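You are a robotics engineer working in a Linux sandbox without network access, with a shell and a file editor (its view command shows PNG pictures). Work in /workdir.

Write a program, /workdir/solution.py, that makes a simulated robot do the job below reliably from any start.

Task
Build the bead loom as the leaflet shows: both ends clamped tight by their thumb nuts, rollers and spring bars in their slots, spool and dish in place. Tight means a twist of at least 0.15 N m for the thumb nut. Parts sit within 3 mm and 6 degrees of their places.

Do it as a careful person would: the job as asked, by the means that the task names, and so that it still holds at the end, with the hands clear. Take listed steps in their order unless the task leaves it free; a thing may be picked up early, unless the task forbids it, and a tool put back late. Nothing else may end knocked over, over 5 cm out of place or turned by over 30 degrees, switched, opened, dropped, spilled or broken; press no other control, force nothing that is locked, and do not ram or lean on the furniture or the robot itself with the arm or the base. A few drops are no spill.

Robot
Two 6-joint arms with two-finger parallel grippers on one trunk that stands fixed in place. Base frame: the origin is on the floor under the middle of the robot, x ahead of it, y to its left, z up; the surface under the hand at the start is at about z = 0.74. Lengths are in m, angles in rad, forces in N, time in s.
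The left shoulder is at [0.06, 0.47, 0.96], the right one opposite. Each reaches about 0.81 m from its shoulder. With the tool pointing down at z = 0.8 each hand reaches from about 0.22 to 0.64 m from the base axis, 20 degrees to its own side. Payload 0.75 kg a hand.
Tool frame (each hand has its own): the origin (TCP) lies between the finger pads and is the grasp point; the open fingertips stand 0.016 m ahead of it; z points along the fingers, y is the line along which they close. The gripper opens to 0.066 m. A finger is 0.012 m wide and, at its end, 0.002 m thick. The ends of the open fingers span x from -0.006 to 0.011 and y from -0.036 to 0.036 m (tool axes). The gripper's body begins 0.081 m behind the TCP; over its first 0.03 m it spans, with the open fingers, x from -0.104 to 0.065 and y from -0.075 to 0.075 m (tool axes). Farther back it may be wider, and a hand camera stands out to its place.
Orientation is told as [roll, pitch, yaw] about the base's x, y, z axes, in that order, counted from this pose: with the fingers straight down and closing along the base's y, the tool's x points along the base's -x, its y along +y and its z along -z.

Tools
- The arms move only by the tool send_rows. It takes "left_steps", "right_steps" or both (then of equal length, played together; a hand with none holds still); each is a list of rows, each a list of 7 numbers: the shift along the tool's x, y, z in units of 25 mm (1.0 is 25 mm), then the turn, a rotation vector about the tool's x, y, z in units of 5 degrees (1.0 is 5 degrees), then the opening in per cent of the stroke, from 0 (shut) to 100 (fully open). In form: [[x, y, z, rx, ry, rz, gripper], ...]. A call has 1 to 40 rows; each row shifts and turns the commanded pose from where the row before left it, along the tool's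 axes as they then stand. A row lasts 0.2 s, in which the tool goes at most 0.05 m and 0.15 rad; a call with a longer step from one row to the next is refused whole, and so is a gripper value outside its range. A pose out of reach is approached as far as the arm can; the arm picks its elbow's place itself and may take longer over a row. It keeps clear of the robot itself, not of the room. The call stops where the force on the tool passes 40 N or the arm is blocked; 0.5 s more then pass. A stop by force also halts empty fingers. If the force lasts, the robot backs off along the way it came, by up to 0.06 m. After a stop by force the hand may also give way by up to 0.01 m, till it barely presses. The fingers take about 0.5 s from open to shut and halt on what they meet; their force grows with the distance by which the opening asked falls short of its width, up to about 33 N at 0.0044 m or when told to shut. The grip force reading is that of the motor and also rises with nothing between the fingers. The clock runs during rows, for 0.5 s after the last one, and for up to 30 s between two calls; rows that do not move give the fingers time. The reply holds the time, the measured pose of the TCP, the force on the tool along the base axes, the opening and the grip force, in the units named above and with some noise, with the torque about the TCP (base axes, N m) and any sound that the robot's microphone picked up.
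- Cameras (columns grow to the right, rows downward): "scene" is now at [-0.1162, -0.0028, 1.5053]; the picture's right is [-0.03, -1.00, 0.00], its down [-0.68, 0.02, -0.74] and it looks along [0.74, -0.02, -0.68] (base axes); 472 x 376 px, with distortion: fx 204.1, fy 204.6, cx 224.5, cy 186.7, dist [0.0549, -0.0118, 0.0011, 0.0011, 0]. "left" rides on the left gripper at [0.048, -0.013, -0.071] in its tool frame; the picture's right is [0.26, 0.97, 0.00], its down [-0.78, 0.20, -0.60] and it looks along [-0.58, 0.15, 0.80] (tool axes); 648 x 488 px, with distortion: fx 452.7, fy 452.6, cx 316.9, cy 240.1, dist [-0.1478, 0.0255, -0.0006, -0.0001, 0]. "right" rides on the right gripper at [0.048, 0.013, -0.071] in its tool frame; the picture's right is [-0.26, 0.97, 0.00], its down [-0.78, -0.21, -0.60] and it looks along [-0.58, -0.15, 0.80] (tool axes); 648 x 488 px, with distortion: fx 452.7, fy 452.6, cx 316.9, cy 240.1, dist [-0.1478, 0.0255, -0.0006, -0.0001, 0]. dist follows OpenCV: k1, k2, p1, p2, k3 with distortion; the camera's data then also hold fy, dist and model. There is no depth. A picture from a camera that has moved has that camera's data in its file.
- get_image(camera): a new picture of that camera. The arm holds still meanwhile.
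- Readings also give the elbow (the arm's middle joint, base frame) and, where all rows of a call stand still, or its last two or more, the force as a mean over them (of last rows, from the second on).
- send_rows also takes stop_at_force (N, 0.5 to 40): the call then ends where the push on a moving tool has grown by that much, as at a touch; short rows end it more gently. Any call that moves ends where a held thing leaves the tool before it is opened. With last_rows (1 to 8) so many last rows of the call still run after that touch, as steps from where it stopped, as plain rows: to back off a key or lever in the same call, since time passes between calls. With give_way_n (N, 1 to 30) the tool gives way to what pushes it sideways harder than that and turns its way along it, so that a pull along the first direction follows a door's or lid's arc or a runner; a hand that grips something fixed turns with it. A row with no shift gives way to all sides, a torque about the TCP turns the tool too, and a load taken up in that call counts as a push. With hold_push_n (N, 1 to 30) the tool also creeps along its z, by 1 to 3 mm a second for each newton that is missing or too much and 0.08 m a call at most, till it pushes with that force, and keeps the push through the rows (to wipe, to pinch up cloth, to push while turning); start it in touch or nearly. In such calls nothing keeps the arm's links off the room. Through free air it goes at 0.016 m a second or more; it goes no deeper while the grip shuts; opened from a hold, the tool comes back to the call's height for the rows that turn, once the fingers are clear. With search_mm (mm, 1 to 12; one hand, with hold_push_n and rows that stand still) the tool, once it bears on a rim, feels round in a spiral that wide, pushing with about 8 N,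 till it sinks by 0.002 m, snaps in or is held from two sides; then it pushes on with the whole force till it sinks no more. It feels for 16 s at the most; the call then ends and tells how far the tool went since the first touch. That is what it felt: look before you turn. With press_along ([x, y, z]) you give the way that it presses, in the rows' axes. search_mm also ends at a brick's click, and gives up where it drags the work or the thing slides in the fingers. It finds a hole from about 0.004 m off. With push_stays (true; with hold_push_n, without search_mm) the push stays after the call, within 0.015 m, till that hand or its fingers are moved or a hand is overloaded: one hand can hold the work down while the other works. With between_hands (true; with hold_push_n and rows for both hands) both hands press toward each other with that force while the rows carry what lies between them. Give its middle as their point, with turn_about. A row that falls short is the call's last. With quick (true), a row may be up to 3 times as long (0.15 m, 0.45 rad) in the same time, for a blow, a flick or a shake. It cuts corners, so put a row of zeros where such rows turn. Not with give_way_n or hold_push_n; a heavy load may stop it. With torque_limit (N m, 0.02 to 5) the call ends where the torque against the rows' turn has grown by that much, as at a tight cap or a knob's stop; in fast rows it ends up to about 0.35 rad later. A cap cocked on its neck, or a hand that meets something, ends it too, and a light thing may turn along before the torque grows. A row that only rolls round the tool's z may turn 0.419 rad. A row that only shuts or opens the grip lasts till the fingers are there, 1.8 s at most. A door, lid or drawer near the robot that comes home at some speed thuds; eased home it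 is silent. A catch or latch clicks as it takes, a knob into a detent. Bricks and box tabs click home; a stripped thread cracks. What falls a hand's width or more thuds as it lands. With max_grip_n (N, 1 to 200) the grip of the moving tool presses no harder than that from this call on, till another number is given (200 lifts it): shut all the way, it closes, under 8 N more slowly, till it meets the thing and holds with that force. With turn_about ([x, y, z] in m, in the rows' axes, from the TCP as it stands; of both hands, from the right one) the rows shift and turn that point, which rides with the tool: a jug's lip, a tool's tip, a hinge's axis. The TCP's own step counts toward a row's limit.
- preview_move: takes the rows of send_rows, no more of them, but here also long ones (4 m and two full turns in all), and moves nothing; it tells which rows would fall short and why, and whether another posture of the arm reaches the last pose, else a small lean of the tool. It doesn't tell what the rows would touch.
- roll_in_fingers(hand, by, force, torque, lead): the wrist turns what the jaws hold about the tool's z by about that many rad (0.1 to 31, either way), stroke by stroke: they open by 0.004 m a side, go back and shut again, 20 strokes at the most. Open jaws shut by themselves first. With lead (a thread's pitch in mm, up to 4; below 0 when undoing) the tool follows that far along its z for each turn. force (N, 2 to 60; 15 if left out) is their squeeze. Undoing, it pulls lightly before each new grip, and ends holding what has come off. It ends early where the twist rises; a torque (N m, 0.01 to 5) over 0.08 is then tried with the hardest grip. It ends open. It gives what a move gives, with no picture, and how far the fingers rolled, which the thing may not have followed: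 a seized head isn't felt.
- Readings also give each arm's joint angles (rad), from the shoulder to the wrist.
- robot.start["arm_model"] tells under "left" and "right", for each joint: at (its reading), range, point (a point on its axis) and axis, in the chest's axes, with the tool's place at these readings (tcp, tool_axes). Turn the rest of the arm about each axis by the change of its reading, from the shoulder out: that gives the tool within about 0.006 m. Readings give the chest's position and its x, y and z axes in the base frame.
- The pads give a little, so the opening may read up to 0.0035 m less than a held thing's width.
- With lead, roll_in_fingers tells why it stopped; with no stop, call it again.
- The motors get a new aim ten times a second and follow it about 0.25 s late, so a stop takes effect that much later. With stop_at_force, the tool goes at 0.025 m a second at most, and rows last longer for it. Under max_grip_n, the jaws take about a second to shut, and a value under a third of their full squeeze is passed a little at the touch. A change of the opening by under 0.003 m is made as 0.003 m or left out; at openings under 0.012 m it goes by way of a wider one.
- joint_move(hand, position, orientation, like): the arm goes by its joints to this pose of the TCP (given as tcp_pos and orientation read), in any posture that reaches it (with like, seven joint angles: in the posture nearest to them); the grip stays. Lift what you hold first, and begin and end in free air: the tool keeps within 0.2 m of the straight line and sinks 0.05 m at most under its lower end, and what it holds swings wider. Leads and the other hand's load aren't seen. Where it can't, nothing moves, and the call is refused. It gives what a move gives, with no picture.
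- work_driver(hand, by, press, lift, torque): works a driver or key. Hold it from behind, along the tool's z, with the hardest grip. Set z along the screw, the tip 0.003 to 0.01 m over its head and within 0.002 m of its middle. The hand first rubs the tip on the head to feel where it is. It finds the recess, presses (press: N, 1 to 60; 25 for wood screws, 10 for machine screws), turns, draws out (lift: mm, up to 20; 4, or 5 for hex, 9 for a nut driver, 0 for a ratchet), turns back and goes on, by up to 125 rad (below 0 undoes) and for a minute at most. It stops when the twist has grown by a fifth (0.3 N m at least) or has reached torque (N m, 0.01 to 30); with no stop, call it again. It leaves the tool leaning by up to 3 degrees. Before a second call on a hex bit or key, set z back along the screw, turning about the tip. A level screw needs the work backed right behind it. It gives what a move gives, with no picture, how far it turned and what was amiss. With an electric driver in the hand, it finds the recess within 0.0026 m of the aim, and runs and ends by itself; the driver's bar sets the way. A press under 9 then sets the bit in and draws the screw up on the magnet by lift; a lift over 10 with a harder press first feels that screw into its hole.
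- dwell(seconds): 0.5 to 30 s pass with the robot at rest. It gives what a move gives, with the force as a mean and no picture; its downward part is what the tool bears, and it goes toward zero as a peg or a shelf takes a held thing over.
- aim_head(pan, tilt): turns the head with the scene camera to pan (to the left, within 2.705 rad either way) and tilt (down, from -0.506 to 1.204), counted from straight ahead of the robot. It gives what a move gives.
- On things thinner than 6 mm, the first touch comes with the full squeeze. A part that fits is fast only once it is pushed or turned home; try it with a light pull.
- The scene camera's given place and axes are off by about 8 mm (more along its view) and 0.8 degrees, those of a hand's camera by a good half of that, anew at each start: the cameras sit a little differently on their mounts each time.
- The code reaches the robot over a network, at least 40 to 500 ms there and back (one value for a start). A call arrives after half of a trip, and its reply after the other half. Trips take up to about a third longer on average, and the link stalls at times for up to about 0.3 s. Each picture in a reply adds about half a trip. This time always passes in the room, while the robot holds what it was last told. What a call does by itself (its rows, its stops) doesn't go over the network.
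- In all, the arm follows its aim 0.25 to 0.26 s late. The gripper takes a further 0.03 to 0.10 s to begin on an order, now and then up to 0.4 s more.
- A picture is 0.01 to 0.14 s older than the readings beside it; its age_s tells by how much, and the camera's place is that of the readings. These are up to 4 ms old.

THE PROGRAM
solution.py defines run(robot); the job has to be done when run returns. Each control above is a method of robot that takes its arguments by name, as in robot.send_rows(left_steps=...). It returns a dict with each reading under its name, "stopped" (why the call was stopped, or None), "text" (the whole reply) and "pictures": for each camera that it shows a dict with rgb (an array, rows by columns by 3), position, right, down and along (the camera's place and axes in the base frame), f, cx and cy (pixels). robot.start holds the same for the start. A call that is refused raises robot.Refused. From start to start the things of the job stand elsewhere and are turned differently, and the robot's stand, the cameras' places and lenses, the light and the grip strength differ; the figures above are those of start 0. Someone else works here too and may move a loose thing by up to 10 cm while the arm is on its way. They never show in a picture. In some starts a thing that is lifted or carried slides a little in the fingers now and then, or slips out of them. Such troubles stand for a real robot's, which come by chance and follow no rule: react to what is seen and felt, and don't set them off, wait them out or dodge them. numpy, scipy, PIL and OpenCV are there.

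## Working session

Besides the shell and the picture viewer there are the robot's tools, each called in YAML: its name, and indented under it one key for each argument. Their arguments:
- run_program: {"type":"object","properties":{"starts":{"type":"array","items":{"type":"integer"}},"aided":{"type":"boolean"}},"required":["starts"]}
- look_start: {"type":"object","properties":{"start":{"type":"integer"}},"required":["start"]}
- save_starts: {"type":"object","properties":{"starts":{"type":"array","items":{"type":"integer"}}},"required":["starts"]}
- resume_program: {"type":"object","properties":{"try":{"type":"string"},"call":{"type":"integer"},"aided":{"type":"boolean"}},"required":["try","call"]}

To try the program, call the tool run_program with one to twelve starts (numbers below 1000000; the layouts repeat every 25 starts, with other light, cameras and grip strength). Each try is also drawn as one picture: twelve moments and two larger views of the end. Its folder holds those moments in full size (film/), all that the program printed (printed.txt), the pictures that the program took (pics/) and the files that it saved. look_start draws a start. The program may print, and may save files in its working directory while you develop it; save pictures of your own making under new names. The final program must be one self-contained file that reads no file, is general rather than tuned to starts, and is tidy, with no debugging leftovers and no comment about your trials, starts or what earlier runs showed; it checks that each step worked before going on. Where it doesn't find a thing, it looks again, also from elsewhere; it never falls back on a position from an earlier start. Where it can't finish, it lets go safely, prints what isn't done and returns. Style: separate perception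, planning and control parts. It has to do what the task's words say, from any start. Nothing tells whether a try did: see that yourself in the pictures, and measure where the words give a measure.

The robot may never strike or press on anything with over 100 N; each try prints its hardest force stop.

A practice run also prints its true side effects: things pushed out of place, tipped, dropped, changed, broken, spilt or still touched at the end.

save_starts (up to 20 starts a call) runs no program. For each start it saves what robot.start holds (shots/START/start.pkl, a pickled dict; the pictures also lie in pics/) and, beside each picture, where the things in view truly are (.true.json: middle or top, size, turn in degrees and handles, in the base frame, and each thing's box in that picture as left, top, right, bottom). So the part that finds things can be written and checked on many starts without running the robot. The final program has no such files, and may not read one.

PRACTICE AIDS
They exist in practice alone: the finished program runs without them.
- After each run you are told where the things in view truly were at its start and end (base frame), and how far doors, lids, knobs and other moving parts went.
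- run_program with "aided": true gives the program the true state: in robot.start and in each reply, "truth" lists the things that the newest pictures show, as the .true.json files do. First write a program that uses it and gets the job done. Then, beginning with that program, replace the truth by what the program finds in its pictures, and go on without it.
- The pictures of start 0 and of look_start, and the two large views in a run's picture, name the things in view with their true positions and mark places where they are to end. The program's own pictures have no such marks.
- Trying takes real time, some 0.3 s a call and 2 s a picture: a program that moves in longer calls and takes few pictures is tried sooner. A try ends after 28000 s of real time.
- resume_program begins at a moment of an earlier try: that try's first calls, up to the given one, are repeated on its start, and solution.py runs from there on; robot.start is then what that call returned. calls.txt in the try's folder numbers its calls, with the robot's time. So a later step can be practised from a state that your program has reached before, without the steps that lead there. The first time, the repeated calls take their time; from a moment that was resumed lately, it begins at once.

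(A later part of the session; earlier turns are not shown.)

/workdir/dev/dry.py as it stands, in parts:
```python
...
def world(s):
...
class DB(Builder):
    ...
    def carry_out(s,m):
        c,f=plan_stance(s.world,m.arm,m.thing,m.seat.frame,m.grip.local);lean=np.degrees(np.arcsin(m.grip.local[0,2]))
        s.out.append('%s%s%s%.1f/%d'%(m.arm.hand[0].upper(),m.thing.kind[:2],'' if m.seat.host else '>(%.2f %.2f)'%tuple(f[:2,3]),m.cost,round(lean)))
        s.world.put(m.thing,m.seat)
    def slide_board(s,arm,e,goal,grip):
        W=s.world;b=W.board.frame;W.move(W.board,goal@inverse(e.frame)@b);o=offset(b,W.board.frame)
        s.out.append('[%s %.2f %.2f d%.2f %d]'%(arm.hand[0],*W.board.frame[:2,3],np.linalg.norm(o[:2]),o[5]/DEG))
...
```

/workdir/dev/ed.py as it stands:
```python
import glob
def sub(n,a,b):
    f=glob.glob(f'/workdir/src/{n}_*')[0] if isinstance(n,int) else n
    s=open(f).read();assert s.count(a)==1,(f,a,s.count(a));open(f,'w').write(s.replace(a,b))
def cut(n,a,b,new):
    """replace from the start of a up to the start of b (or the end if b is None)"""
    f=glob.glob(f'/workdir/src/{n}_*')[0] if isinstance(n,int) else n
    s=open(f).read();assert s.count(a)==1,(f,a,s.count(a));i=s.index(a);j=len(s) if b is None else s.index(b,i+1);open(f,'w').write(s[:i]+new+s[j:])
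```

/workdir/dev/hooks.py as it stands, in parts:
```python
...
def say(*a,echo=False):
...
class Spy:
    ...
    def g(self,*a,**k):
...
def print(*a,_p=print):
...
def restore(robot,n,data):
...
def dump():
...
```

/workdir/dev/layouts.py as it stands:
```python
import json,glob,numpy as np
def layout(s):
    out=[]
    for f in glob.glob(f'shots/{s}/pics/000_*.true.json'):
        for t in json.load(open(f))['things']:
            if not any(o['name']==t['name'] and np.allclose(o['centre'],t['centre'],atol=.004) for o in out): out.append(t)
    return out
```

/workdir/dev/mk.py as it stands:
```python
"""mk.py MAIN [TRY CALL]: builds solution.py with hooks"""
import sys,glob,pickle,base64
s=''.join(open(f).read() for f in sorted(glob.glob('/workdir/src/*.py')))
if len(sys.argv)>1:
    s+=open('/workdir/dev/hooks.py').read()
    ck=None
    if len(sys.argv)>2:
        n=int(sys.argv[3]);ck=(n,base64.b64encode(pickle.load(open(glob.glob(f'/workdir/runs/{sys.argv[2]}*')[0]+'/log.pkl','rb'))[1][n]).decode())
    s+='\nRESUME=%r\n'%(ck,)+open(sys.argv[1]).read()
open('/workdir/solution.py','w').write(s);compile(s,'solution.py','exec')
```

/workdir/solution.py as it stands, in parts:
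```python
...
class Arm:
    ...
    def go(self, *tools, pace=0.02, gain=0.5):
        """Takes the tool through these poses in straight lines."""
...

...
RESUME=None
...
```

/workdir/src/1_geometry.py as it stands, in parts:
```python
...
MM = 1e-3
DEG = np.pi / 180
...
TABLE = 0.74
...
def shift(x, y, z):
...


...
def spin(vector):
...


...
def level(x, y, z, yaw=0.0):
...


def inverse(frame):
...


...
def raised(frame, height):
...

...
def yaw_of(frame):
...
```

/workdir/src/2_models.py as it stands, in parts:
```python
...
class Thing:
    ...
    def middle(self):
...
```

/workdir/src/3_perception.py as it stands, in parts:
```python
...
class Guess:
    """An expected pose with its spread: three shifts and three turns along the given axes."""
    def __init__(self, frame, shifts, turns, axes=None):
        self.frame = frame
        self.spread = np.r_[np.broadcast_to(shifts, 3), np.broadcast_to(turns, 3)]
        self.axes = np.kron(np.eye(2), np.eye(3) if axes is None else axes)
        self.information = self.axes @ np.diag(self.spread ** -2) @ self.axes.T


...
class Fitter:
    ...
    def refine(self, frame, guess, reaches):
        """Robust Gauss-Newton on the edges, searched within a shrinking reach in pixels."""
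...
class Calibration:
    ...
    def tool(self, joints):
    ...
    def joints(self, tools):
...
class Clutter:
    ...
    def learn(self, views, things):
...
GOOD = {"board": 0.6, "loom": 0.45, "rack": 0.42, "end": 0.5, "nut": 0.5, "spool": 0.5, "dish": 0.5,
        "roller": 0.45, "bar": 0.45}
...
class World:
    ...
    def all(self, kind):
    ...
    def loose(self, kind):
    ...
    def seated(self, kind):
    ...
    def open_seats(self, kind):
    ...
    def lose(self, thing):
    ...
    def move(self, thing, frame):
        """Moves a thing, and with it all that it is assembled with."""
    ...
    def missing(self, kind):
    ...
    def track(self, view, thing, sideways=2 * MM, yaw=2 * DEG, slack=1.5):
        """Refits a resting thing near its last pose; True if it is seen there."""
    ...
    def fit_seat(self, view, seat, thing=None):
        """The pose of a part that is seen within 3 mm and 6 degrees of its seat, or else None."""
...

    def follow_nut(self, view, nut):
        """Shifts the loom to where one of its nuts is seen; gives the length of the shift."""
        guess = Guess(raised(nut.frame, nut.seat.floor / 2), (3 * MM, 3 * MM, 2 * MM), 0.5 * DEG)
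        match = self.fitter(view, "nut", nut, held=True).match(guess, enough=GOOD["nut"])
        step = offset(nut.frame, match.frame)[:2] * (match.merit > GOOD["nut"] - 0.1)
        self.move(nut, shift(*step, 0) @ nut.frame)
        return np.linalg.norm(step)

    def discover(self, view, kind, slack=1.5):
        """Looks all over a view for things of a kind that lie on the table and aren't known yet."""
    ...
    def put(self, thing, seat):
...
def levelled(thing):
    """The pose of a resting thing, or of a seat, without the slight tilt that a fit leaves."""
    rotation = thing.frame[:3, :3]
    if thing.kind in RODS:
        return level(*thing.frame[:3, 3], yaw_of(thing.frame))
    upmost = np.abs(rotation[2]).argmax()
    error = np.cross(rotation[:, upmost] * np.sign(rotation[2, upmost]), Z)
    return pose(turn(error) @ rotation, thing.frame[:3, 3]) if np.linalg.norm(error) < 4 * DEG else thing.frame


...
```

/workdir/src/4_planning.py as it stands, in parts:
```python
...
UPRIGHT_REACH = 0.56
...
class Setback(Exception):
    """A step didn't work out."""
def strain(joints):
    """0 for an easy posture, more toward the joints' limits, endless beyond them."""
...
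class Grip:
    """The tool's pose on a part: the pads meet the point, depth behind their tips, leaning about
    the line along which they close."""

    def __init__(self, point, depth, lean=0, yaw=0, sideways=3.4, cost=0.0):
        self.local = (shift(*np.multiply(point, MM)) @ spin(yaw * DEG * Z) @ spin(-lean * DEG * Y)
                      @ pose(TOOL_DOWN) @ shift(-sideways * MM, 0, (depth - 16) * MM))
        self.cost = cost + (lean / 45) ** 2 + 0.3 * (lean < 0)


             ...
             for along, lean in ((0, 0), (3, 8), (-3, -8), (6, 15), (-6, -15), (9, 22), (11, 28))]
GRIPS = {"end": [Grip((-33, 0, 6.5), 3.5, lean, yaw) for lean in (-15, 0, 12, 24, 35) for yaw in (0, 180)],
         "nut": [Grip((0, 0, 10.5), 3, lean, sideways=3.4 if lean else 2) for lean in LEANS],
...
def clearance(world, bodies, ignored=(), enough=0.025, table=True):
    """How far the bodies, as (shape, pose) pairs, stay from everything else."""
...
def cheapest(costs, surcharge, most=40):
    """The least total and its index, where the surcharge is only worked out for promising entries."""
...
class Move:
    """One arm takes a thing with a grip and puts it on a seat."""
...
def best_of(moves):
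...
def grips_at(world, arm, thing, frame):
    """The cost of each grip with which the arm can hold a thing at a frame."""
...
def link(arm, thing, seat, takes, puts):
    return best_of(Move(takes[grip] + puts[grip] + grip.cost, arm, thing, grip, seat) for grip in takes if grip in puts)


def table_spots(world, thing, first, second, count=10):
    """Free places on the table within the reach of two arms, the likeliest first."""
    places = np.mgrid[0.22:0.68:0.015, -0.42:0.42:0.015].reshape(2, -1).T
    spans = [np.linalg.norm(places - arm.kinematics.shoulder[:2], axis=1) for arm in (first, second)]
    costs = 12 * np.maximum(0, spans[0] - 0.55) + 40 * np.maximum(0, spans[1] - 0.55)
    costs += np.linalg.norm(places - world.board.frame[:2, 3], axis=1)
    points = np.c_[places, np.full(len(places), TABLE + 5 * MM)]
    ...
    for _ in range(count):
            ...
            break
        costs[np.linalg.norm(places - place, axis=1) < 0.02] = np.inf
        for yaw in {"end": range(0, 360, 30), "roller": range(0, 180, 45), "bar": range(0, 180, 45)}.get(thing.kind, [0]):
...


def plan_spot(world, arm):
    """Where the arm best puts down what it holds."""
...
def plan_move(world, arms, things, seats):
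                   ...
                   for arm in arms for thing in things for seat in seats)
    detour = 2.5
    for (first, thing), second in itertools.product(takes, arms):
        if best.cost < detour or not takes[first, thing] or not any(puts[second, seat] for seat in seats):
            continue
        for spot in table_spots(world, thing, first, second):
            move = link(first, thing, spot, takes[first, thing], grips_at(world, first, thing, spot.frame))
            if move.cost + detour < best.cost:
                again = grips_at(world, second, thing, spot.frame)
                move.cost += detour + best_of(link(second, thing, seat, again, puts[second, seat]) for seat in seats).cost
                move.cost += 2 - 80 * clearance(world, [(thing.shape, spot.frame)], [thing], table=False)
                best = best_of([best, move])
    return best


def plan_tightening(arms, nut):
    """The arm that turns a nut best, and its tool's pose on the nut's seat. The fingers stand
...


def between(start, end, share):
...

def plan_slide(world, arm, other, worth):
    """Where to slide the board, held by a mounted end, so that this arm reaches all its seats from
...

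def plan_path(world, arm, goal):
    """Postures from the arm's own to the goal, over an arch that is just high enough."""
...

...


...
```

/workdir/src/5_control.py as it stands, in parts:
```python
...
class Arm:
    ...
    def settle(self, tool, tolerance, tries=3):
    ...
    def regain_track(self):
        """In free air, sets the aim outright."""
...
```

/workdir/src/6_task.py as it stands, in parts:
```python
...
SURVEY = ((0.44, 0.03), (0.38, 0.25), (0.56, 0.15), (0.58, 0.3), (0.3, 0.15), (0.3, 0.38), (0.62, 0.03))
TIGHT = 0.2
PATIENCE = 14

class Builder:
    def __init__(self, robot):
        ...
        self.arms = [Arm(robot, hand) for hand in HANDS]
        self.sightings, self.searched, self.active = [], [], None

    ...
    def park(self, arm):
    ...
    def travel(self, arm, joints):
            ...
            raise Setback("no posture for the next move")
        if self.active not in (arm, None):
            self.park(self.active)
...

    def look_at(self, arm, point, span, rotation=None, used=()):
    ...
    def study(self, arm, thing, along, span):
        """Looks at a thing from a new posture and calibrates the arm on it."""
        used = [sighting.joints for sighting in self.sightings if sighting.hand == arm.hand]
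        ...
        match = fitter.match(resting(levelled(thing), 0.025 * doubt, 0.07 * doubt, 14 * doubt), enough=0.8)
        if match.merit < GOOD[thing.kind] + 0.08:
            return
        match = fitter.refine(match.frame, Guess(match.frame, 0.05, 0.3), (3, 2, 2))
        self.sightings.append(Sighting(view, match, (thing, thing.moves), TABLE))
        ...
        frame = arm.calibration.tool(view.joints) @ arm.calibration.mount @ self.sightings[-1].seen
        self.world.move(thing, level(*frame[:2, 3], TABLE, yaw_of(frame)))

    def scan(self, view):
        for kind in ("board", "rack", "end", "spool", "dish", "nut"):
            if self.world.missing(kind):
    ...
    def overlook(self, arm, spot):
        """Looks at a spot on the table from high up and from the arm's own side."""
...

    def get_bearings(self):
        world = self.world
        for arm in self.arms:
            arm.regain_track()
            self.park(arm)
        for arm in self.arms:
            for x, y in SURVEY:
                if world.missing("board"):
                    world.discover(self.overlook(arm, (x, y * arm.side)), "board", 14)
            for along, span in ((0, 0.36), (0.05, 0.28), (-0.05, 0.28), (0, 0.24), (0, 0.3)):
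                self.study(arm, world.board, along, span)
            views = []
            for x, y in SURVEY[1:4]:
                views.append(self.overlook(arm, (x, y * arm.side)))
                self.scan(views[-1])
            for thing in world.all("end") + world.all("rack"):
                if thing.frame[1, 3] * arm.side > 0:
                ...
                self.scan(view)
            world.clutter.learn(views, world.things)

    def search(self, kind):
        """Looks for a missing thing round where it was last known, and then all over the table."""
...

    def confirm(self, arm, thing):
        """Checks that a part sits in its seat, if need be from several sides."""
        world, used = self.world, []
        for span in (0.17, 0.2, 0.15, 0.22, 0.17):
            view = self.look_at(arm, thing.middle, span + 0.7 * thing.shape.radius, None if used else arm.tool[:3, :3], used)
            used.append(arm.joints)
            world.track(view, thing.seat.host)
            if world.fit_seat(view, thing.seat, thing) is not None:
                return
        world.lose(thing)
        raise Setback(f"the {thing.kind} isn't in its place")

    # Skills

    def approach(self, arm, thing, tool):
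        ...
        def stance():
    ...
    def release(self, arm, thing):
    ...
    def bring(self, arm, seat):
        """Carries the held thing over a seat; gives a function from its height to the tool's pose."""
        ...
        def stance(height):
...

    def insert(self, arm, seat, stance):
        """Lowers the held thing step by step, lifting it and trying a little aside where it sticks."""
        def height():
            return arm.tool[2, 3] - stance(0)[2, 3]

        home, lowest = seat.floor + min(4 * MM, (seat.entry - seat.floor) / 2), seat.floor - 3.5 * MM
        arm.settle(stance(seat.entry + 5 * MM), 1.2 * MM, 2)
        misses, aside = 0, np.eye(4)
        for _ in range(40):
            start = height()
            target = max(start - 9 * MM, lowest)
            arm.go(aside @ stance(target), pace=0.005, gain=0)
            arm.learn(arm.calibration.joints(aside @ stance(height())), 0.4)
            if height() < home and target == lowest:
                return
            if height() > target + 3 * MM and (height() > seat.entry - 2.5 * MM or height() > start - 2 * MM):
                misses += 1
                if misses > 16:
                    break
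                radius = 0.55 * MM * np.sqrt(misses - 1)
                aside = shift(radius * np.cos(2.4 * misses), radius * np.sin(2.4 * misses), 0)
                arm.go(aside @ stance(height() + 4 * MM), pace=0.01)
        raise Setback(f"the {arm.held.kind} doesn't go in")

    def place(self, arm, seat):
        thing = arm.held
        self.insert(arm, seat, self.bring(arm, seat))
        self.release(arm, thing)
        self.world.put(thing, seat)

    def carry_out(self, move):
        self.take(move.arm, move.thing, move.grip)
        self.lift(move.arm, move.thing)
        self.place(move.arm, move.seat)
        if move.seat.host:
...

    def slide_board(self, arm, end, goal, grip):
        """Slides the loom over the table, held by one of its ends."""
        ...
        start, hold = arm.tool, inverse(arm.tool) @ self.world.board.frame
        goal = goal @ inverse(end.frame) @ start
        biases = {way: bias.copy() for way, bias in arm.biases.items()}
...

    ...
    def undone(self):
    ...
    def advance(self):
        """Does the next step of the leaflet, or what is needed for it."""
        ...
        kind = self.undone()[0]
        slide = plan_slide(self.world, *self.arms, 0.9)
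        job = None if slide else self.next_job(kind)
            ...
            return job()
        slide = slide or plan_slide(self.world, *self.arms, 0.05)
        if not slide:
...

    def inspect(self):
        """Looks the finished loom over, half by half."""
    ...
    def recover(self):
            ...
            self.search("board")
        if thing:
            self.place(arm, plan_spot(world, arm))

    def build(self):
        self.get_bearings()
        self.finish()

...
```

```bash
cd /workdir/dev && cat > /tmp/e.py <<'EOF'
from ed import *
sub(4,'''GRIPS = {"end": [Grip((-33, 0, 6.5), 3.5, lean, yaw) for lean in (-15, 0, 12, 24, 35) for yaw in (0, 180)],''',
'''END_STANCES = list(itertools.product((-15, 0, 12, 24, 35), (0, 180)))
GRIPS = {"end": [Grip((-33, 0, 6.5), 3.5, *stance) for stance in END_STANCES]
         + [Grip((12, 0, 30), 5, *stance, risk=6) for stance in END_STANCES],''')
sub(4,'''    the line along which they close."""

    def __init__(self, point, depth, lean=0, yaw=0, sideways=3.4, cost=0.0):''','''    the line along which they close. Risk is the cost of a grip so far from the part's hole
    that it would swivel in the fingers if it missed its pin."""

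    def __init__(self, point, depth, lean=0, yaw=0, sideways=3.4, cost=0.0, risk=0.0):''')
sub(4,'''        self.cost = cost + (lean / 45) ** 2 + 0.3 * (lean < 0)''','''        self.cost, self.risk = cost + (lean / 45) ** 2 + 0.3 * (lean < 0), risk''')
sub(4,'''    return best_of(Move(takes[grip] + puts[grip] + grip.cost, arm, thing, grip, seat) for grip in takes if grip in puts)''',
'''    return best_of(Move(takes[grip] + puts[grip] + grip.cost + grip.risk * bool(seat.host), arm, thing, grip, seat)
                   for grip in takes if grip in puts)''')
cut(4,'def plan_slide(world, arm, other, worth):','def plan_path(','''def plan_slide(world, arms, worth):
    """Where to slide the board, held by a mounted end, so that the arm beside the rack reaches all
    its seats from above and the other reaches its middle. Gives the arm that slides, the end, its
    grip and the board's new pose, or None if no slide gains as much as it has to be worth."""
    board, riders = world.board, [world.board] + world.riders(world.board)
    rack = (world.all("rack") + [board])[0].frame[:2, 3]
    near, far = sorted((arm.kinematics.shoulder[:2] for arm in arms), key=lambda place: np.linalg.norm(place - rack))
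    steps = np.mgrid[-0.18:0.181:0.015, -0.24:0.241:0.015, -60:61:7.5].reshape(3, -1).T * [1, 1, DEG]
    middles, yaws = board.frame[:2, 3] + steps[:, :2], yaw_of(board.frame) + steps[:, 2]
    seats = middles[:, None] + np.array([-0.125, 0.125])[:, None] * np.c_[np.cos(yaws), np.sin(yaws)][:, None]
    costs = 40 * np.maximum(0, np.linalg.norm(seats - near, axis=2) - UPRIGHT_REACH).sum(1)
    costs += 8 * np.maximum(0, np.linalg.norm(middles - far, axis=1) - 0.66)
    travel = np.linalg.norm(steps * [1, 1, 0.1], axis=1)
    present = costs[travel.argmin()]
    if present < worth or not world.seated("end"):
        return None
    loom = [(rider.shape, inverse(board.frame) @ rider.frame) for rider in riders]
    least = min(0.02, clearance(world, [(shape, board.frame @ local) for shape, local in loom], riders, table=False))
    takes = {(arm, end, grip): cost + grip.cost for arm in arms for end in world.seated("end")
             for grip, cost in grips_at(world, arm, end, end.frame).items()}

    def stations(index):
        goal = level(*middles[index], board.frame[2, 3], yaws[index])
        return np.array([between(board.frame, goal, share) for share in (1, 0.75, 0.5, 0.25)])

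    def grip_costs(frames):
        return {(arm, end, grip): cost + strain(arm.calibration.joints(frames @ end.seat.local @ grip.local)).max()
                for (arm, end, grip), cost in takes.items()}

    def surcharge(index):
        frames, gaps = stations(index), []
        cost = 0.2 * min(grip_costs(frames).values(), default=np.inf)
        for frame in frames[:4 * (cost < np.inf)]:
            gaps.append(clearance(world, [(shape, frame @ local) for shape, local in loom], riders, 0.04, False))
            if gaps[-1] < least - MM:
                return np.inf
        return cost + 15 * (0.04 - max(gaps[:1], default=0))

    cost, index = cheapest(costs + 2 * travel, surcharge, 2500)
    if cost > present - worth / 2:
        return None
    grips = grip_costs(stations(index))
    return *min(grips, key=grips.get), stations(index)[0]


''')
sub(6,'def slide_board(self, arm, end, goal, grip):','def slide_board(self, arm, end, grip, goal):')
sub(6,'goal = goal @ inverse(end.frame) @ start','goal = goal @ inverse(hold)')
sub(6,'plan_slide(self.world, *self.arms, 0.9)','plan_slide(self.world, self.arms, 0.9)')
sub(6,'plan_slide(self.world, *self.arms, 0.05)','plan_slide(self.world, self.arms, 0.05)')
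sub('dry.py','def slide_board(s,arm,e,goal,grip):','def slide_board(s,arm,e,grip,goal):')
sub('dry.py','W.move(W.board,goal@inverse(e.frame)@b)','W.move(W.board,goal)')
sub('dry.py',"m.thing.kind[:2],","m.thing.kind[:2]+'*'*bool(m.grip.risk),")
EOF
PYTHONPATH=. python /tmp/e.py && cd /workdir && (python dev/dry.py 0 1 2 3 4 5 6 7 8 9 10 11 12 > /tmp/d1 2>&1 & python dev/dry.py 13 14 15 16 17 18 19 20 21 22 23 24 > /tmp/d2 2>&1; wait); cat /tmp/d1 /tmp/d2 | cut -c1-130
```

```text
0 12s Len1.3/0 [l 0.40 0.06 d0.06 14] Ren*>(0.27 0.15)4.2/-24 Len1.3/0 Rnu0.3/10 Tl Rnu1.2/35 Tl Lro0.9/8 Lro0.9/8 Lba0.4/0 Lba0.9
1 9s Ren1.3/0 [r 0.38 0.02 d0.10 44] Len1.3/0 Rnu0.1/0 Tr Rnu0.8/20 Tl Lro0.9/8 Lro0.9/8 Lba0.4/0 Lba0.5/0 Rsp0.2/20 Rdi0.5/10
2 14s Len1.5/0 [l 0.39 0.05 d0.06 59] Ren*>(0.27 0.15)4.3/-24 Len1.3/0 Rnu0.1/0 Tr Rnu1.0/28 Tl Lro0.9/8 Lro0.9/8 Lba0.4/0 Lba0.7/
3 9s Ren1.4/0 [r 0.39 0.05 d0.08 7] Len1.3/0 Rnu0.1/0 Tr Rnu1.1/28 Tl Lro0.9/8 Lro0.9/8 Lba0.7/8 Lba0.7/8 Rsp0.9/40 Rdi2.6/45
4 5s Len1.3/0 [l 0.42 0.08 d0.07 -45] Ren1.8/-12 Rnu0.3/10 Tl Lnu1.0/28 Tl Lro0.9/8 Lro1.1/8 Lba0.7/8 Lba1.2/15 Rsp0.5/28 Rdi1.0/2
5 13s Len1.2/0 [l 0.39 0.03 d0.12 52] Ren3.2/24 Rnu0.1/0 Tr Rnu1.0/28 Tl Lro0.9/8 Lro0.9/8 Lba0.4/0 Lba0.4/0 Rsp0.1/10 Rdi0.6/10
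6 6s Len1.3/0 [l 0.41 0.09 d0.05 52] Ren*>(0.27 0.16)6.4/35 Len1.3/0 Rnu0.3/10 Tl Rnu1.8/40 Tl Lro0.9/8 Lro0.9/8 Lba0.7/8 Lba0.7/8
7 12s Len1.3/0 [l 0.40 0.07 d0.04 52] Len2.5/24 Rnu0.3/10 Tl Rnu1.3/35 Tl Lro0.9/8 Lro0.9/8 Lba0.5/0 Lba0.8/8 Rsp0.4/28 Rdi0.7/20
8 11s Len1.3/0 Ren2.1/-12 Rnu0.4/10 Tl Rnu2.6/45 Tl Lro0.9/8 Lro1.0/8 Lba0.4/0 Lba0.7/8 Lsp0.7/35 Rdi2.0/40
9 5s Len1.2/0 [l 0.40 0.09 d0.03 52] Ren*>(0.27 0.20)5.2/-35 Len1.3/0 Rnu0.3/10 Tl Rnu1.6/40 Tl Lro0.9/8 Lro0.9/8 Lba0.4/0 Lba0.7/
10 6s Len1.3/0 [l 0.43 0.08 d0.04 29] Ren*>(0.28 0.11)4.9/-12 Len1.3/0 Rnu0.3/10 Tl Lnu1.3/35 Tl Lro0.9/8 Lro0.9/8 Lba0.4/0 Lba0.4
11 5s Ren1.3/0 [r 0.39 0.04 d0.10 22] Len1.3/0 Rnu0.1/0 Tr Rnu1.0/28 Tl Lro0.9/8 Lro0.9/8 Lba0.4/0 Lba1.0/15 Rsp0.3/20 Rdi0.7/20
12 14s Len1.3/0 [l 0.38 0.06 d0.14 52] Ren*>(0.27 0.16)4.3/-24 Len1.3/0 Rnu0.1/0 Tr Rnu1.2/35 Tl Lro0.9/8 Lro0.9/8 Lba0.4/0 Lba0.4
13 5s Len1.3/0 [l 0.32 0.12 d0.05 -22] Ren1.8/-12 Rnu0.4/10 Tl Rnu1.4/35 Tl Lro0.9/8 Lro1.2/8 Lba0.7/8 Lba1.1/15 Rsp0.4/28 Rdi1.0/
14 9s Ren1.2/0 [r 0.37 0.03 d0.08 22] Len1.3/0 Rnu0.1/0 Tr Rnu0.9/28 Tl Lro0.9/8 Lro0.9/8 Lba0.4/0 Lba0.8/0 Rsp0.4/28 Rdi0.5/10
15 13s Len1.3/0 [r 0.35 0.09 d0.02 -7] !!! the end or its place is out of reach
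16 12s Len1.3/0 [r 0.38 0.05 d0.04 14] Ren*>(0.27 0.15)5.4/-15 Len1.3/0 Rnu0.1/0 Tr Rnu1.0/28 Tl Lro0.9/8 Lro0.9/8 Lba0.4/0 Lba0.4
17 16s Len1.3/0 [l 0.34 0.15 d0.15 -60] Ren*>(0.28 0.02)3.8/0 Len1.2/0 Rnu1.3/20 Tl Rnu2.0/45 Tl Lro0.9/8 Lro1.0/8 Lba0.4/0 Lba0.9
18 31s Len2.7/-24 [l 0.40 0.10 d0.03 15] Len*>(0.39 0.24)4.5/-35 Len1.3/0 Rnu0.5/10 Tl Rnu1.6/40 Tl Lro0.9/8 Lro0.9/8 Lba0.4/0 Lba
19 7s Len1.3/0 [l 0.33 0.12 d0.11 -52] Ren1.9/0 Rnu0.3/10 Tl Rnu1.5/40 Tl Lro0.9/0 Lro1.0/8 Lba0.4/0 Lba0.6/0 Rsp0.7/35 Rdi1.5/35
20 12s Len1.3/0 [r 0.41 0.06 d0.06 14] Ren*>(0.27 0.15)4.1/-24 Len1.3/0 Rnu0.2/0 Tl Rnu1.3/35 Tl Lro0.9/8 Lro0.9/8 Lba0.4/0 Lba0.4
21 13s Len1.2/0 [l 0.40 0.06 d0.06 44] Ren*>(0.28 0.13)4.9/24 Len1.3/0 Rnu0.1/0 Tr Rnu1.3/35 Tl Lro0.9/8 Lro1.0/8 Lba0.7/8 Lba1.1/
22 12s Len1.3/0 [l 0.40 0.07 d0.05 22] Ren*>(0.27 0.11)5.9/12 Len1.8/-12 Rnu0.3/10 Tl Rnu1.4/35 Tl Lro0.9/8 Lro0.9/8 Lba0.5/0 Lba0
23 5s Len1.3/0 [l 0.39 0.07 d0.00 29] Ren1.4/0 Rnu1.3/35 Tl Rnu1.8/28 Tl Lro0.9/8 Lro0.9/8 Lba0.5/0 Lba0.6/0 Rsp0.2/20 Rdi1.0/28
24 11s Ren1.3/0 [r 0.39 0.05 d0.08 14] Len1.3/0 Rnu0.1/0 Tr Rnu1.1/28 Tl Lro0.9/8 Lro0.9/8 Lba0.7/8 Lba0.7/8 Rsp0.4/28 Rdi2.9/45
```

```bash
cd /workdir && cat > /tmp/t.py <<'EOF'
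import sys;sys.path.insert(0,'/workdir/dev')
from dry import *
for t in layout(15): print(t['name'],t['centre'],t['yaw'])
b=DB(world(15));b.advance();b.advance();W=b.world
th=W.loose('end')[0];seat=W.open_seats('end')[0];print(th.frame[:3,3],seat.frame[:3,3],yaw_of(seat.frame)/DEG)
for a in b.arms:
    print(a.hand,[(round(np.degrees(np.arcsin(g.local[0,2]))),g.risk,round(c,1)) for g,c in grips_at(W,a,th,th.frame).items()])
    print(a.hand,[(round(np.degrees(np.arcsin(g.local[0,2]))),g.risk,round(c,1)) for g,c in grips_at(W,a,th,seat.frame).items()])
for f,s in[(1,0),(1,1),(0,0)]:
  print({tuple(x.frame[:2,3].round(2)) for x in table_spots(W,th,b.arms[f],b.arms[s])})
EOF
python /tmp/t.py
```

```text
bead loom board [0.35, 0.072, 0.763] -105.0
bead loom end [0.522, 0.362, 0.771] 27.0
warp roller [0.616, 0.264, 0.756] -103.0
spring bar [0.608, 0.227, 0.755] -103.0
bead loom end [0.466, -0.277, 0.771] -81.0
warp roller [0.599, 0.19, 0.756] -103.0
spring bar [0.591, 0.153, 0.755] -103.0
bead dish [0.699, -0.227, 0.751] -143.0
warp spool [0.537, -0.162, 0.757] 25.0
thumb nut [0.482, -0.128, 0.747] -81.0
thumb nut [0.561, -0.319, 0.747] 39.0
[ 0.47 -0.28  0.74] [0.39 0.18 0.76] 67.49999999999999
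left []
left [(-15, 0.0, np.float64(0.7)), (15, 0.0, np.float64(0.7)), (0, 0.0, np.float64(0.5)), (0, 0.0, np.float64(0.5)), (12, 0.0, np.float64(0.8)), (-12, 0.0, np.float64(0.7)), (24, 0.0, np.float64(0.9)), (-24, 0.0, np.float64(0.9)), (35, 0.0, np.float64(1.1)), (-15, 6, np.float64(0.0)), (15, 6, np.float64(0.0)), (0, 6, np.float64(0.0)), (0, 6, np.float64(0.0)), (12, 6, np.float64(0.0)), (-12, 6, np.float64(0.0)), (24, 6, np.float64(0.1)), (-24, 6, np.float64(0.1)), (35, 6, np.float64(0.1)), (-35, 6, np.float64(0.1))]
right [(-15, 0.0, np.float64(1.0)), (15, 0.0, np.float64(1.0)), (0, 0.0, np.float64(0.8)), (0, 0.0, np.float64(0.7)), (12, 0.0, np.float64(1.0)), (-12, 0.0, np.float64(1.0)), (24, 0.0, np.float64(1.2)), (-24, 0.0, np.float64(1.2)), (-15, 6, np.float64(0.0)), (15, 6, np.float64(0.0)), (0, 6, np.float64(0.0)), (0, 6, np.float64(0.0)), (12, 6, np.float64(0.0)), (-12, 6, np.float64(0.0)), (24, 6, np.float64(0.1)), (-24, 6, np.float64(0.1)), (35, 6, np.float64(0.1)), (-35, 6, np.float64(0.1))]
right [(35, 0.0, np.float64(1.2))]
{(np.float64(0.25), np.float64(0.15)), (np.float64(0.26), np.float64(0.16)), (np.float64(0.24), np.float64(0.13)), (np.float64(0.25), np.float64(0.21)), (np.float64(0.25), np.float64(0.18)), (np.float64(0.24), np.float64(0.16)), (np.float64(0.26), np.float64(0.2))}
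{(np.float64(0.3), np.float64(-0.16)), (np.float64(0.28), np.float64(-0.18)), (np.float64(0.38), np.float64(-0.18)), (np.float64(0.4), np.float64(-0.16)), (np.float64(0.28), np.float64(-0.15)), (np.float64(0.36), np.float64(-0.18)), (np.float64(0.32), np.float64(-0.16)), (np.float64(0.34), np.float64(-0.2)), (np.float64(0.31), np.float64(-0.18)), (np.float64(0.26), np.float64(-0.16))}
{(np.float64(0.28), np.float64(0.3)), (np.float64(0.48), np.float64(0.3)), (np.float64(0.4), np.float64(0.33)), (np.float64(0.28), np.float64(0.27)), (np.float64(0.44), np.float64(0.32)), (np.float64(0.26), np.float64(0.24)), (np.float64(0.25), np.float64(0.2)), (np.float64(0.26), np.float64(0.32)), (np.float64(0.26), np.float64(0.28)), (np.float64(0.3), np.float64(0.32))}
```

```bash
cd /workdir/dev && cat > /tmp/e.py <<'EOF'
from ed import *
sub(4,'def table_spots(world, thing, first, second, count=10):','def table_spots(world, thing, first, second, spacing=0.02, count=10):')
sub(4,'costs[np.linalg.norm(places - place, axis=1) < 0.02] = np.inf','costs[np.linalg.norm(places - place, axis=1) < spacing] = np.inf')
cut(4,'    detour = 2.5\n','def plan_tightening','''    detour = 2.5
    for (spacing, bearable), (first, thing), second in itertools.product(((0.02, 4), (0.06, 8)), takes, arms):
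        if best.cost < bearable or not takes[first, thing] or not any(puts[second, seat] for seat in seats):
            continue
        for spot in table_spots(world, thing, first, second, spacing):
            move = link(first, thing, spot, takes[first, thing], grips_at(world, first, thing, spot.frame))
            if move.cost + detour < best.cost:
                again = grips_at(world, second, thing, spot.frame)
                move.cost += detour + best_of(link(second, thing, seat, again, puts[second, seat]) for seat in seats).cost
                move.cost += 2 - 80 * clearance(world, [(thing.shape, spot.frame)], [thing], table=False)
                best = best_of([best, move])
    return best


''')
sub(4,'''    return best_of(Move(takes[grip] + puts[grip] + grip.cost + grip.risk * bool(seat.host), arm, thing, grip, seat)
                   for grip in takes if grip in puts)''','''    reach = max(0, np.linalg.norm(seat.frame[:2, 3] - arm.kinematics.shoulder[:2]) - 0.35)
    return best_of(Move(takes[grip] + puts[grip] + grip.cost + grip.risk * bool(seat.host) + reach, arm, thing, grip, seat)
                   for grip in takes if grip in puts)''')
EOF
PYTHONPATH=. python /tmp/e.py && cd /workdir && (python dev/dry.py 0 1 2 3 4 5 6 7 8 9 10 11 12 > /tmp/d1 2>&1 & python dev/dry.py 13 14 15 16 17 18 19 20 21 22 23 24 > /tmp/d2 2>&1; wait); cat /tmp/d1 /tmp/d2 | cut -c1-150
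```

```text
0 13s Len1.5/0 [l 0.40 0.06 d0.06 14] Ren*>(0.27 0.15)4.7/-24 Len1.5/0 Rnu0.5/10 Tl Rnu1.6/35 Tl Lro1.1/8 Lro1.1/8 Lba0.5/0 Lba1.1/0 Rsp0.7/28 Rdi1.0/
1 9s Ren1.5/0 [r 0.38 0.02 d0.10 44] Len1.5/0 Rnu0.3/0 Tr Rnu1.1/20 Tl Lro1.1/8 Lro1.1/8 Lba0.6/0 Lba0.7/0 Rsp0.5/20 Rdi0.7/10
2 14s Len1.7/0 [l 0.39 0.05 d0.06 59] Ren*>(0.28 0.13)4.8/24 Len1.5/0 Rnu0.3/0 Tr Rnu1.4/28 Tl Lro1.1/8 Lro1.1/8 Lba0.6/0 Lba0.9/8 Rsp0.7/28 Rdi0.8/10
3 5s Ren1.6/0 [r 0.39 0.05 d0.08 7] Len1.5/0 Rnu0.3/0 Tr Rnu1.4/28 Tl Lro1.1/8 Lro1.1/8 Lba0.8/8 Lba0.9/8 Rsp1.2/40 Rdi2.8/45
4 5s Len1.5/0 [l 0.42 0.08 d0.07 -45] Ren2.0/-12 Rnu0.5/10 Tl Lnu1.1/28 Tl Lro1.0/8 Lro1.3/8 Lba0.8/8 Lba1.4/15 Rsp0.8/28 Rdi1.3/28
5 6s Len1.4/0 [l 0.39 0.03 d0.12 52] Ren3.6/24 Rnu0.3/0 Tr Rnu1.3/28 Tl Lro1.1/8 Lro1.1/8 Lba0.6/0 Lba0.6/0 Rsp0.3/10 Rdi0.9/10
6 6s Len1.4/0 [l 0.41 0.09 d0.05 52] Ren*>(0.27 0.16)6.9/35 Len1.5/0 Rnu0.6/10 Tl Rnu2.2/40 Tl Lro1.0/8 Lro1.1/8 Lba0.8/8 Lba0.9/8 Rsp0.9/28 Rdi1.1/20
7 5s Len1.4/0 [l 0.40 0.07 d0.04 52] Len2.7/24 Rnu0.5/10 Tl Rnu1.7/35 Tl Lro1.0/8 Lro1.1/8 Lba0.6/0 Lba1.0/8 Rsp0.7/28 Rdi1.0/20
8 5s Len1.4/0 Ren2.3/-12 Rnu0.6/10 Tl Rnu3.0/45 Tl Lro0.9/8 Lro1.2/8 Lba0.5/0 Lba0.9/8 Lsp0.8/35 Rdi2.4/40
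9 6s Len1.4/0 [l 0.40 0.09 d0.03 52] Ren*>(0.27 0.20)5.7/-35 Len1.5/0 Rnu0.5/10 Tl Rnu2.0/40 Tl Lro1.0/8 Lro1.1/8 Lba0.5/0 Lba0.9/8 Rsp0.5/20 Rdi1.4/2
10 6s Len1.4/0 [l 0.43 0.08 d0.04 29] Ren*>(0.28 0.11)5.3/-12 Len1.5/0 Rnu0.5/10 Tl Lnu1.5/35 Tl Lro1.1/8 Lro1.1/8 Lba0.6/0 Lba0.6/0 Rsp0.7/28 Rdi1.9/
11 5s Ren1.5/0 [r 0.39 0.04 d0.10 22] Len1.5/0 Rnu0.3/0 Tr Rnu1.3/28 Tl Lro1.1/8 Lro1.1/8 Lba0.6/0 Lba1.2/15 Rsp0.6/20 Rdi1.0/20
12 14s Len1.5/0 [l 0.38 0.06 d0.14 52] Ren*>(0.27 0.16)4.8/-24 Len1.4/0 Rnu0.3/0 Tr Rnu1.5/35 Tl Lro1.0/8 Lro1.1/8 Lba0.5/0 Lba0.6/0 Rsp0.5/20 Rdi0.9/
13 5s Len1.3/0 [l 0.32 0.12 d0.05 -22] Ren2.0/-12 Rnu0.6/10 Tl Rnu1.7/35 Tl Lro0.9/8 Lro1.4/8 Lba0.7/8 Lba1.3/15 Rsp0.8/28 Rdi1.3/28
14 10s Ren1.4/0 [r 0.37 0.03 d0.08 22] Len1.5/0 Rnu0.3/0 Tr Rnu1.2/28 Tl Lro1.1/8 Lro1.1/8 Lba0.6/0 Lba1.0/0 Rsp0.7/28 Rdi0.7/10
15 5s Len1.4/0 Ren1.4/0 Rnu0.3/0 Tr Rnu1.5/28 Tl Lro0.9/8 Lro1.8/8 Lba0.8/8 Lba1.3/15 Rsp0.5/20 Rdi1.6/35
16 12s Len1.5/0 [r 0.38 0.05 d0.04 14] Ren*>(0.27 0.15)5.9/-15 Len1.4/0 Rnu0.3/0 Tr Rnu1.3/28 Tl Lro1.0/8 Lro1.1/8 Lba0.5/0 Lba0.6/0 Rsp1.0/35 Rdi1.0/
17 16s Len1.4/0 [l 0.34 0.15 d0.15 -60] Ren*>(0.28 -0.03)4.1/0 Len1.4/0 Rnu1.6/20 Tl Rnu2.4/45 Tl Lro0.9/8 Lro1.2/8 Lba0.4/0 Lba1.1/0 Rsp1.3/40 Rdi1.3
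18 10s Len2.8/-24 [l 0.40 0.10 d0.03 15] Len*>(0.28 0.20)4.7/-35 Len1.5/0 Rnu0.7/10 Tl Rnu2.0/40 Tl Lro1.0/8 Lro1.1/8 Lba0.5/0 Lba0.6/0 Rsp1.1/35 Rdi1
19 7s Len1.4/0 [l 0.33 0.12 d0.11 -52] Ren2.2/0 Rnu0.6/10 Tl Rnu1.9/40 Tl Lro0.9/0 Lro1.2/8 Lba0.4/0 Lba0.8/0 Rsp1.0/35 Rdi1.8/35
20 12s Len1.5/0 [r 0.41 0.06 d0.06 14] Ren*>(0.27 0.15)4.6/-24 Len1.5/0 Rnu0.4/0 Tl Rnu1.7/35 Tl Lro1.1/8 Lro1.1/8 Lba0.6/0 Lba0.6/0 Rsp0.6/20 Rdi1.9/
21 13s Len1.4/0 [l 0.40 0.06 d0.06 44] Ren*>(0.28 0.13)5.4/24 Len1.5/0 Rnu0.3/0 Tr Rnu1.6/35 Tl Lro1.1/8 Lro1.2/8 Lba0.9/8 Lba1.3/15 Rsp0.8/28 Rdi1.1/
22 12s Len1.4/0 [l 0.40 0.07 d0.05 22] Ren*>(0.27 0.11)6.4/12 Len2.0/-12 Rnu0.5/10 Tl Rnu1.7/35 Tl Lro1.0/8 Lro1.1/8 Lba0.6/0 Lba1.0/8 Rsp0.7/28 Rdi1.
23 12s Len1.4/0 [l 0.39 0.07 d0.00 29] Ren*>(0.27 0.18)5.1/-35 Len1.5/0 Rnu1.6/35 Tl Rnu2.0/28 Tl Lro1.0/8 Lro1.1/8 Lba0.6/0 Lba0.8/0 Rsp0.5/20 Rdi1.3
24 7s Ren1.5/0 [r 0.39 0.05 d0.08 14] Len1.5/0 Rnu0.3/0 Tr Rnu1.5/28 Tl Lro1.1/8 Lro1.1/8 Lba0.9/8 Lba0.9/8 Rsp0.7/28 Rdi3.2/45
```

```bash
cd /workdir/dev && cat > /tmp/e.py <<'EOF'
from ed import *
sub(3,'''    def follow_nut(self, view, nut):''','''    def find_astray(self, views, thing):
        """Fits a part that lies askew near its seat, in one view after the other; True if it is seen."""
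        rise = thing.seat.entry / 2
        guess = Guess(raised(thing.frame, rise), (8 * MM, 8 * MM, rise), 10 * DEG)
        fitters = [self.fitter(view, thing.kind, thing) for view in views]
        matches = [(fitter.match(guess, tries=6, enough=0.8), fitter) for fitter in fitters]
        matches = sorted((pair for pair in matches if pair[0].merit > GOOD[thing.kind]), key=lambda pair: -pair[0].merit)
        for first, fitter in matches[:1] + matches:
            match = fitter.refine(guess.frame if guess.fitted else first.frame, guess, (9, 6, 4, 3, 2))
            if match.merit > GOOD[thing.kind]:
                guess.narrow(match)
        if guess.fitted > 1:
            thing.seat, thing.frame, thing.height = None, guess.frame, guess.frame[2, 3]
        return not thing.seat

    def follow_nut(self, view, nut):''')
sub(3,'''        self.information = self.axes @ np.diag(self.spread ** -2) @ self.axes.T
''','''        self.information, self.fitted = self.axes @ np.diag(self.spread ** -2) @ self.axes.T, 0

    def narrow(self, match):
        """Takes in a fit, allowing for the error in its camera's place."""
        self.frame, self.information, self.fitted = match.frame, self.information + match.information / 16, self.fitted + 1
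''')
sub(3,'''        return level(*thing.frame[:3, 3], yaw_of(thing.frame))
''','''        slope = -np.arcsin(rotation[2, 0])
        return level(*thing.frame[:3, 3], yaw_of(thing.frame)) @ spin(slope * (abs(slope) > 4 * DEG) * Y)
''')
cut(6,'    def confirm(self, arm, thing):','    # Skills','''    def confirm(self, arm, thing):
        """Checks that a part sits in its seat, if need be from several sides."""
        world, views = self.world, []
        for span in (0.17, 0.2, 0.15, 0.22, 0.17):
            rotation, used = None if views else arm.tool[:3, :3], [view.joints for view in views]
            views.append(self.look_at(arm, thing.middle, span + 0.7 * thing.shape.radius, rotation, used))
            world.track(views[-1], thing.seat.host)
            if world.fit_seat(views[-1], thing.seat, thing) is not None:
                return
        if not world.find_astray(views, thing):
            world.lose(thing)
        raise Setback(f"the {thing.kind} isn't in its place")

''')
sub(6,'self.sightings, self.searched, self.active = [], [], None','self.sightings, self.searched, self.active, self.oriented = [], [], self.arms[0], False')
sub(6,'if self.active not in (arm, None):','if self.active is not arm:')
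sub(6,'''        """Looks at a thing from a new posture and calibrates the arm on it."""''','''        """Looks at a thing from a new posture and calibrates the arm on it; True if it is seen."""''')
sub(6,'''        if match.merit < GOOD[thing.kind] + 0.08:
            return
''','''        if match.merit < GOOD[thing.kind] + 0.08:
            return False
''')
sub(6,'''        self.world.move(thing, level(*frame[:2, 3], TABLE, yaw_of(frame)))

    def scan''','''        self.world.move(thing, level(*frame[:2, 3], TABLE, yaw_of(frame)))
        return True

    def scan''')
cut(6,'    def get_bearings(self):','            views = []\n','''    def get_bearings(self):
        """Finds the board, calibrates both arms on it and maps the table."""
        world = self.world
        for self.active in self.arms[::-1]:
            self.active.regain_track()
            self.park(self.active)
        for arm, (x, y) in itertools.product(self.arms, SURVEY):
            if world.missing("board"):
                world.discover(self.overlook(arm, (x, y * arm.side)), "board", 14)
        if world.missing("board"):
            raise Setback("the board can't be found")
        for arm in self.arms:
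            if sum(self.study(arm, world.board, along, span) for along, span in STUDIES) < 3:
                world.lose(world.board)
                raise Setback("the board isn't where it was")
''')
sub(6,'''            world.clutter.learn(views, world.things)
''','''            world.clutter.learn(views, world.things)
        self.oriented = True
''')
sub(6,'TIGHT = 0.2\n','STUDIES = ((0, 0.36), (0.05, 0.28), (-0.05, 0.28), (0, 0.24), (0, 0.3))\nTIGHT = 0.2\n')
cut(6,'    def insert(self, arm, seat, stance):','    def carry_out(','''    def insert(self, arm, seat, stance):
        """Lowers the held thing step by step, lifting it and trying a little aside where it sticks.
        True once it is down."""
        def height():
            return arm.tool[2, 3] - stance(0)[2, 3]

        home, lowest = seat.floor + min(4 * MM, (seat.entry - seat.floor) / 2), seat.floor - 3.5 * MM
        arm.settle(stance(seat.entry + 5 * MM), 1.2 * MM, 2)
        misses, aside = 0, np.eye(4)
        for _ in range(30):
            start = height()
            target = max(start - 9 * MM, lowest)
            arm.go(aside @ stance(target), pace=0.005, gain=0)
            arm.learn(arm.calibration.joints(aside @ stance(height())), 0.4)
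            if height() < home and target == lowest:
                return True
            if height() > target + 3 * MM and (height() > seat.entry - 2.5 * MM or height() > start - 2 * MM):
                misses += 1
                if misses > 9:
                    break
                radius = 0.6 * MM * np.sqrt(misses - 1)
                aside = shift(radius * np.cos(2.4 * misses), radius * np.sin(2.4 * misses), 0)
                arm.go(aside @ stance(height() + 4 * MM), pace=0.01)
        arm.go(stance(seat.entry + 0.03), pace=0.01)
        return False

    def place(self, arm, seat):
        thing = arm.held
        if not any(self.insert(arm, seat, self.bring(arm, seat)) for _ in range(3)):
            raise Setback(f"the {thing.kind} doesn't go in")
        self.release(arm, thing)
        self.world.put(thing, seat)

''')
sub(6,'''        if world.missing("board"):
            self.search("board")
        if thing:
            self.place(arm, plan_spot(world, arm))
''','''        if thing:
            if world.missing("board"):
                self.search("board")
            self.place(arm, plan_spot(world, arm))
''')
cut(6,'    def build(self):',None,'''    def work(self):
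        if not self.oriented:
            self.get_bearings()
        while self.undone():
            self.advance()
        self.inspect()

    def let_go(self):
        """Opens a hand that found no place for its load, as low down as it can."""
        for arm in self.arms:
            if arm.held:
                gap = clearance(self.world, [(arm.held.shape, arm.held.frame)], [arm.held], 0.3)
                arm.go(raised(arm.tool, -gap), pace=0.01)
                self.release(arm, arm.held)

    def attempt(self, *steps):
        """Does these steps; False if one of them fails."""
        try:
            for step in steps:
                step()
        except (Setback, self.robot.Refused) as setback:
            print("setback:", setback)
            return False
        return True


def run(robot):
    builder = Builder(robot)
    done = builder.attempt(builder.work) or any(builder.attempt(builder.recover, builder.work) for _ in range(PATIENCE))
    if not done:
        builder.attempt(builder.recover)
        builder.attempt(builder.let_go)
        print("not done:", ", ".join(builder.undone()) or "the last check")
    for arm in builder.arms:
        builder.attempt(functools.partial(builder.park, arm))
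''')
EOF
PYTHONPATH=. python /tmp/e.py
cat > m7.py <<'EOF'
PATIENCE=5
_run=run;_B=Builder.__init__
def run(robot):
    robot=Spy(robot)
    if RESUME:
        b=restore(robot,*RESUME);b.robot=robot
        Builder.__init__=lambda s,r:s.__dict__.update(b.__dict__)
    try: _run(robot);say('finished',echo=True)
    except Exception: say(traceback.format_exc()[-500:],echo=True)
    dump()
EOF
cd /workdir; python dev/mk.py dev/m7.py
```

```text
(no output)
```

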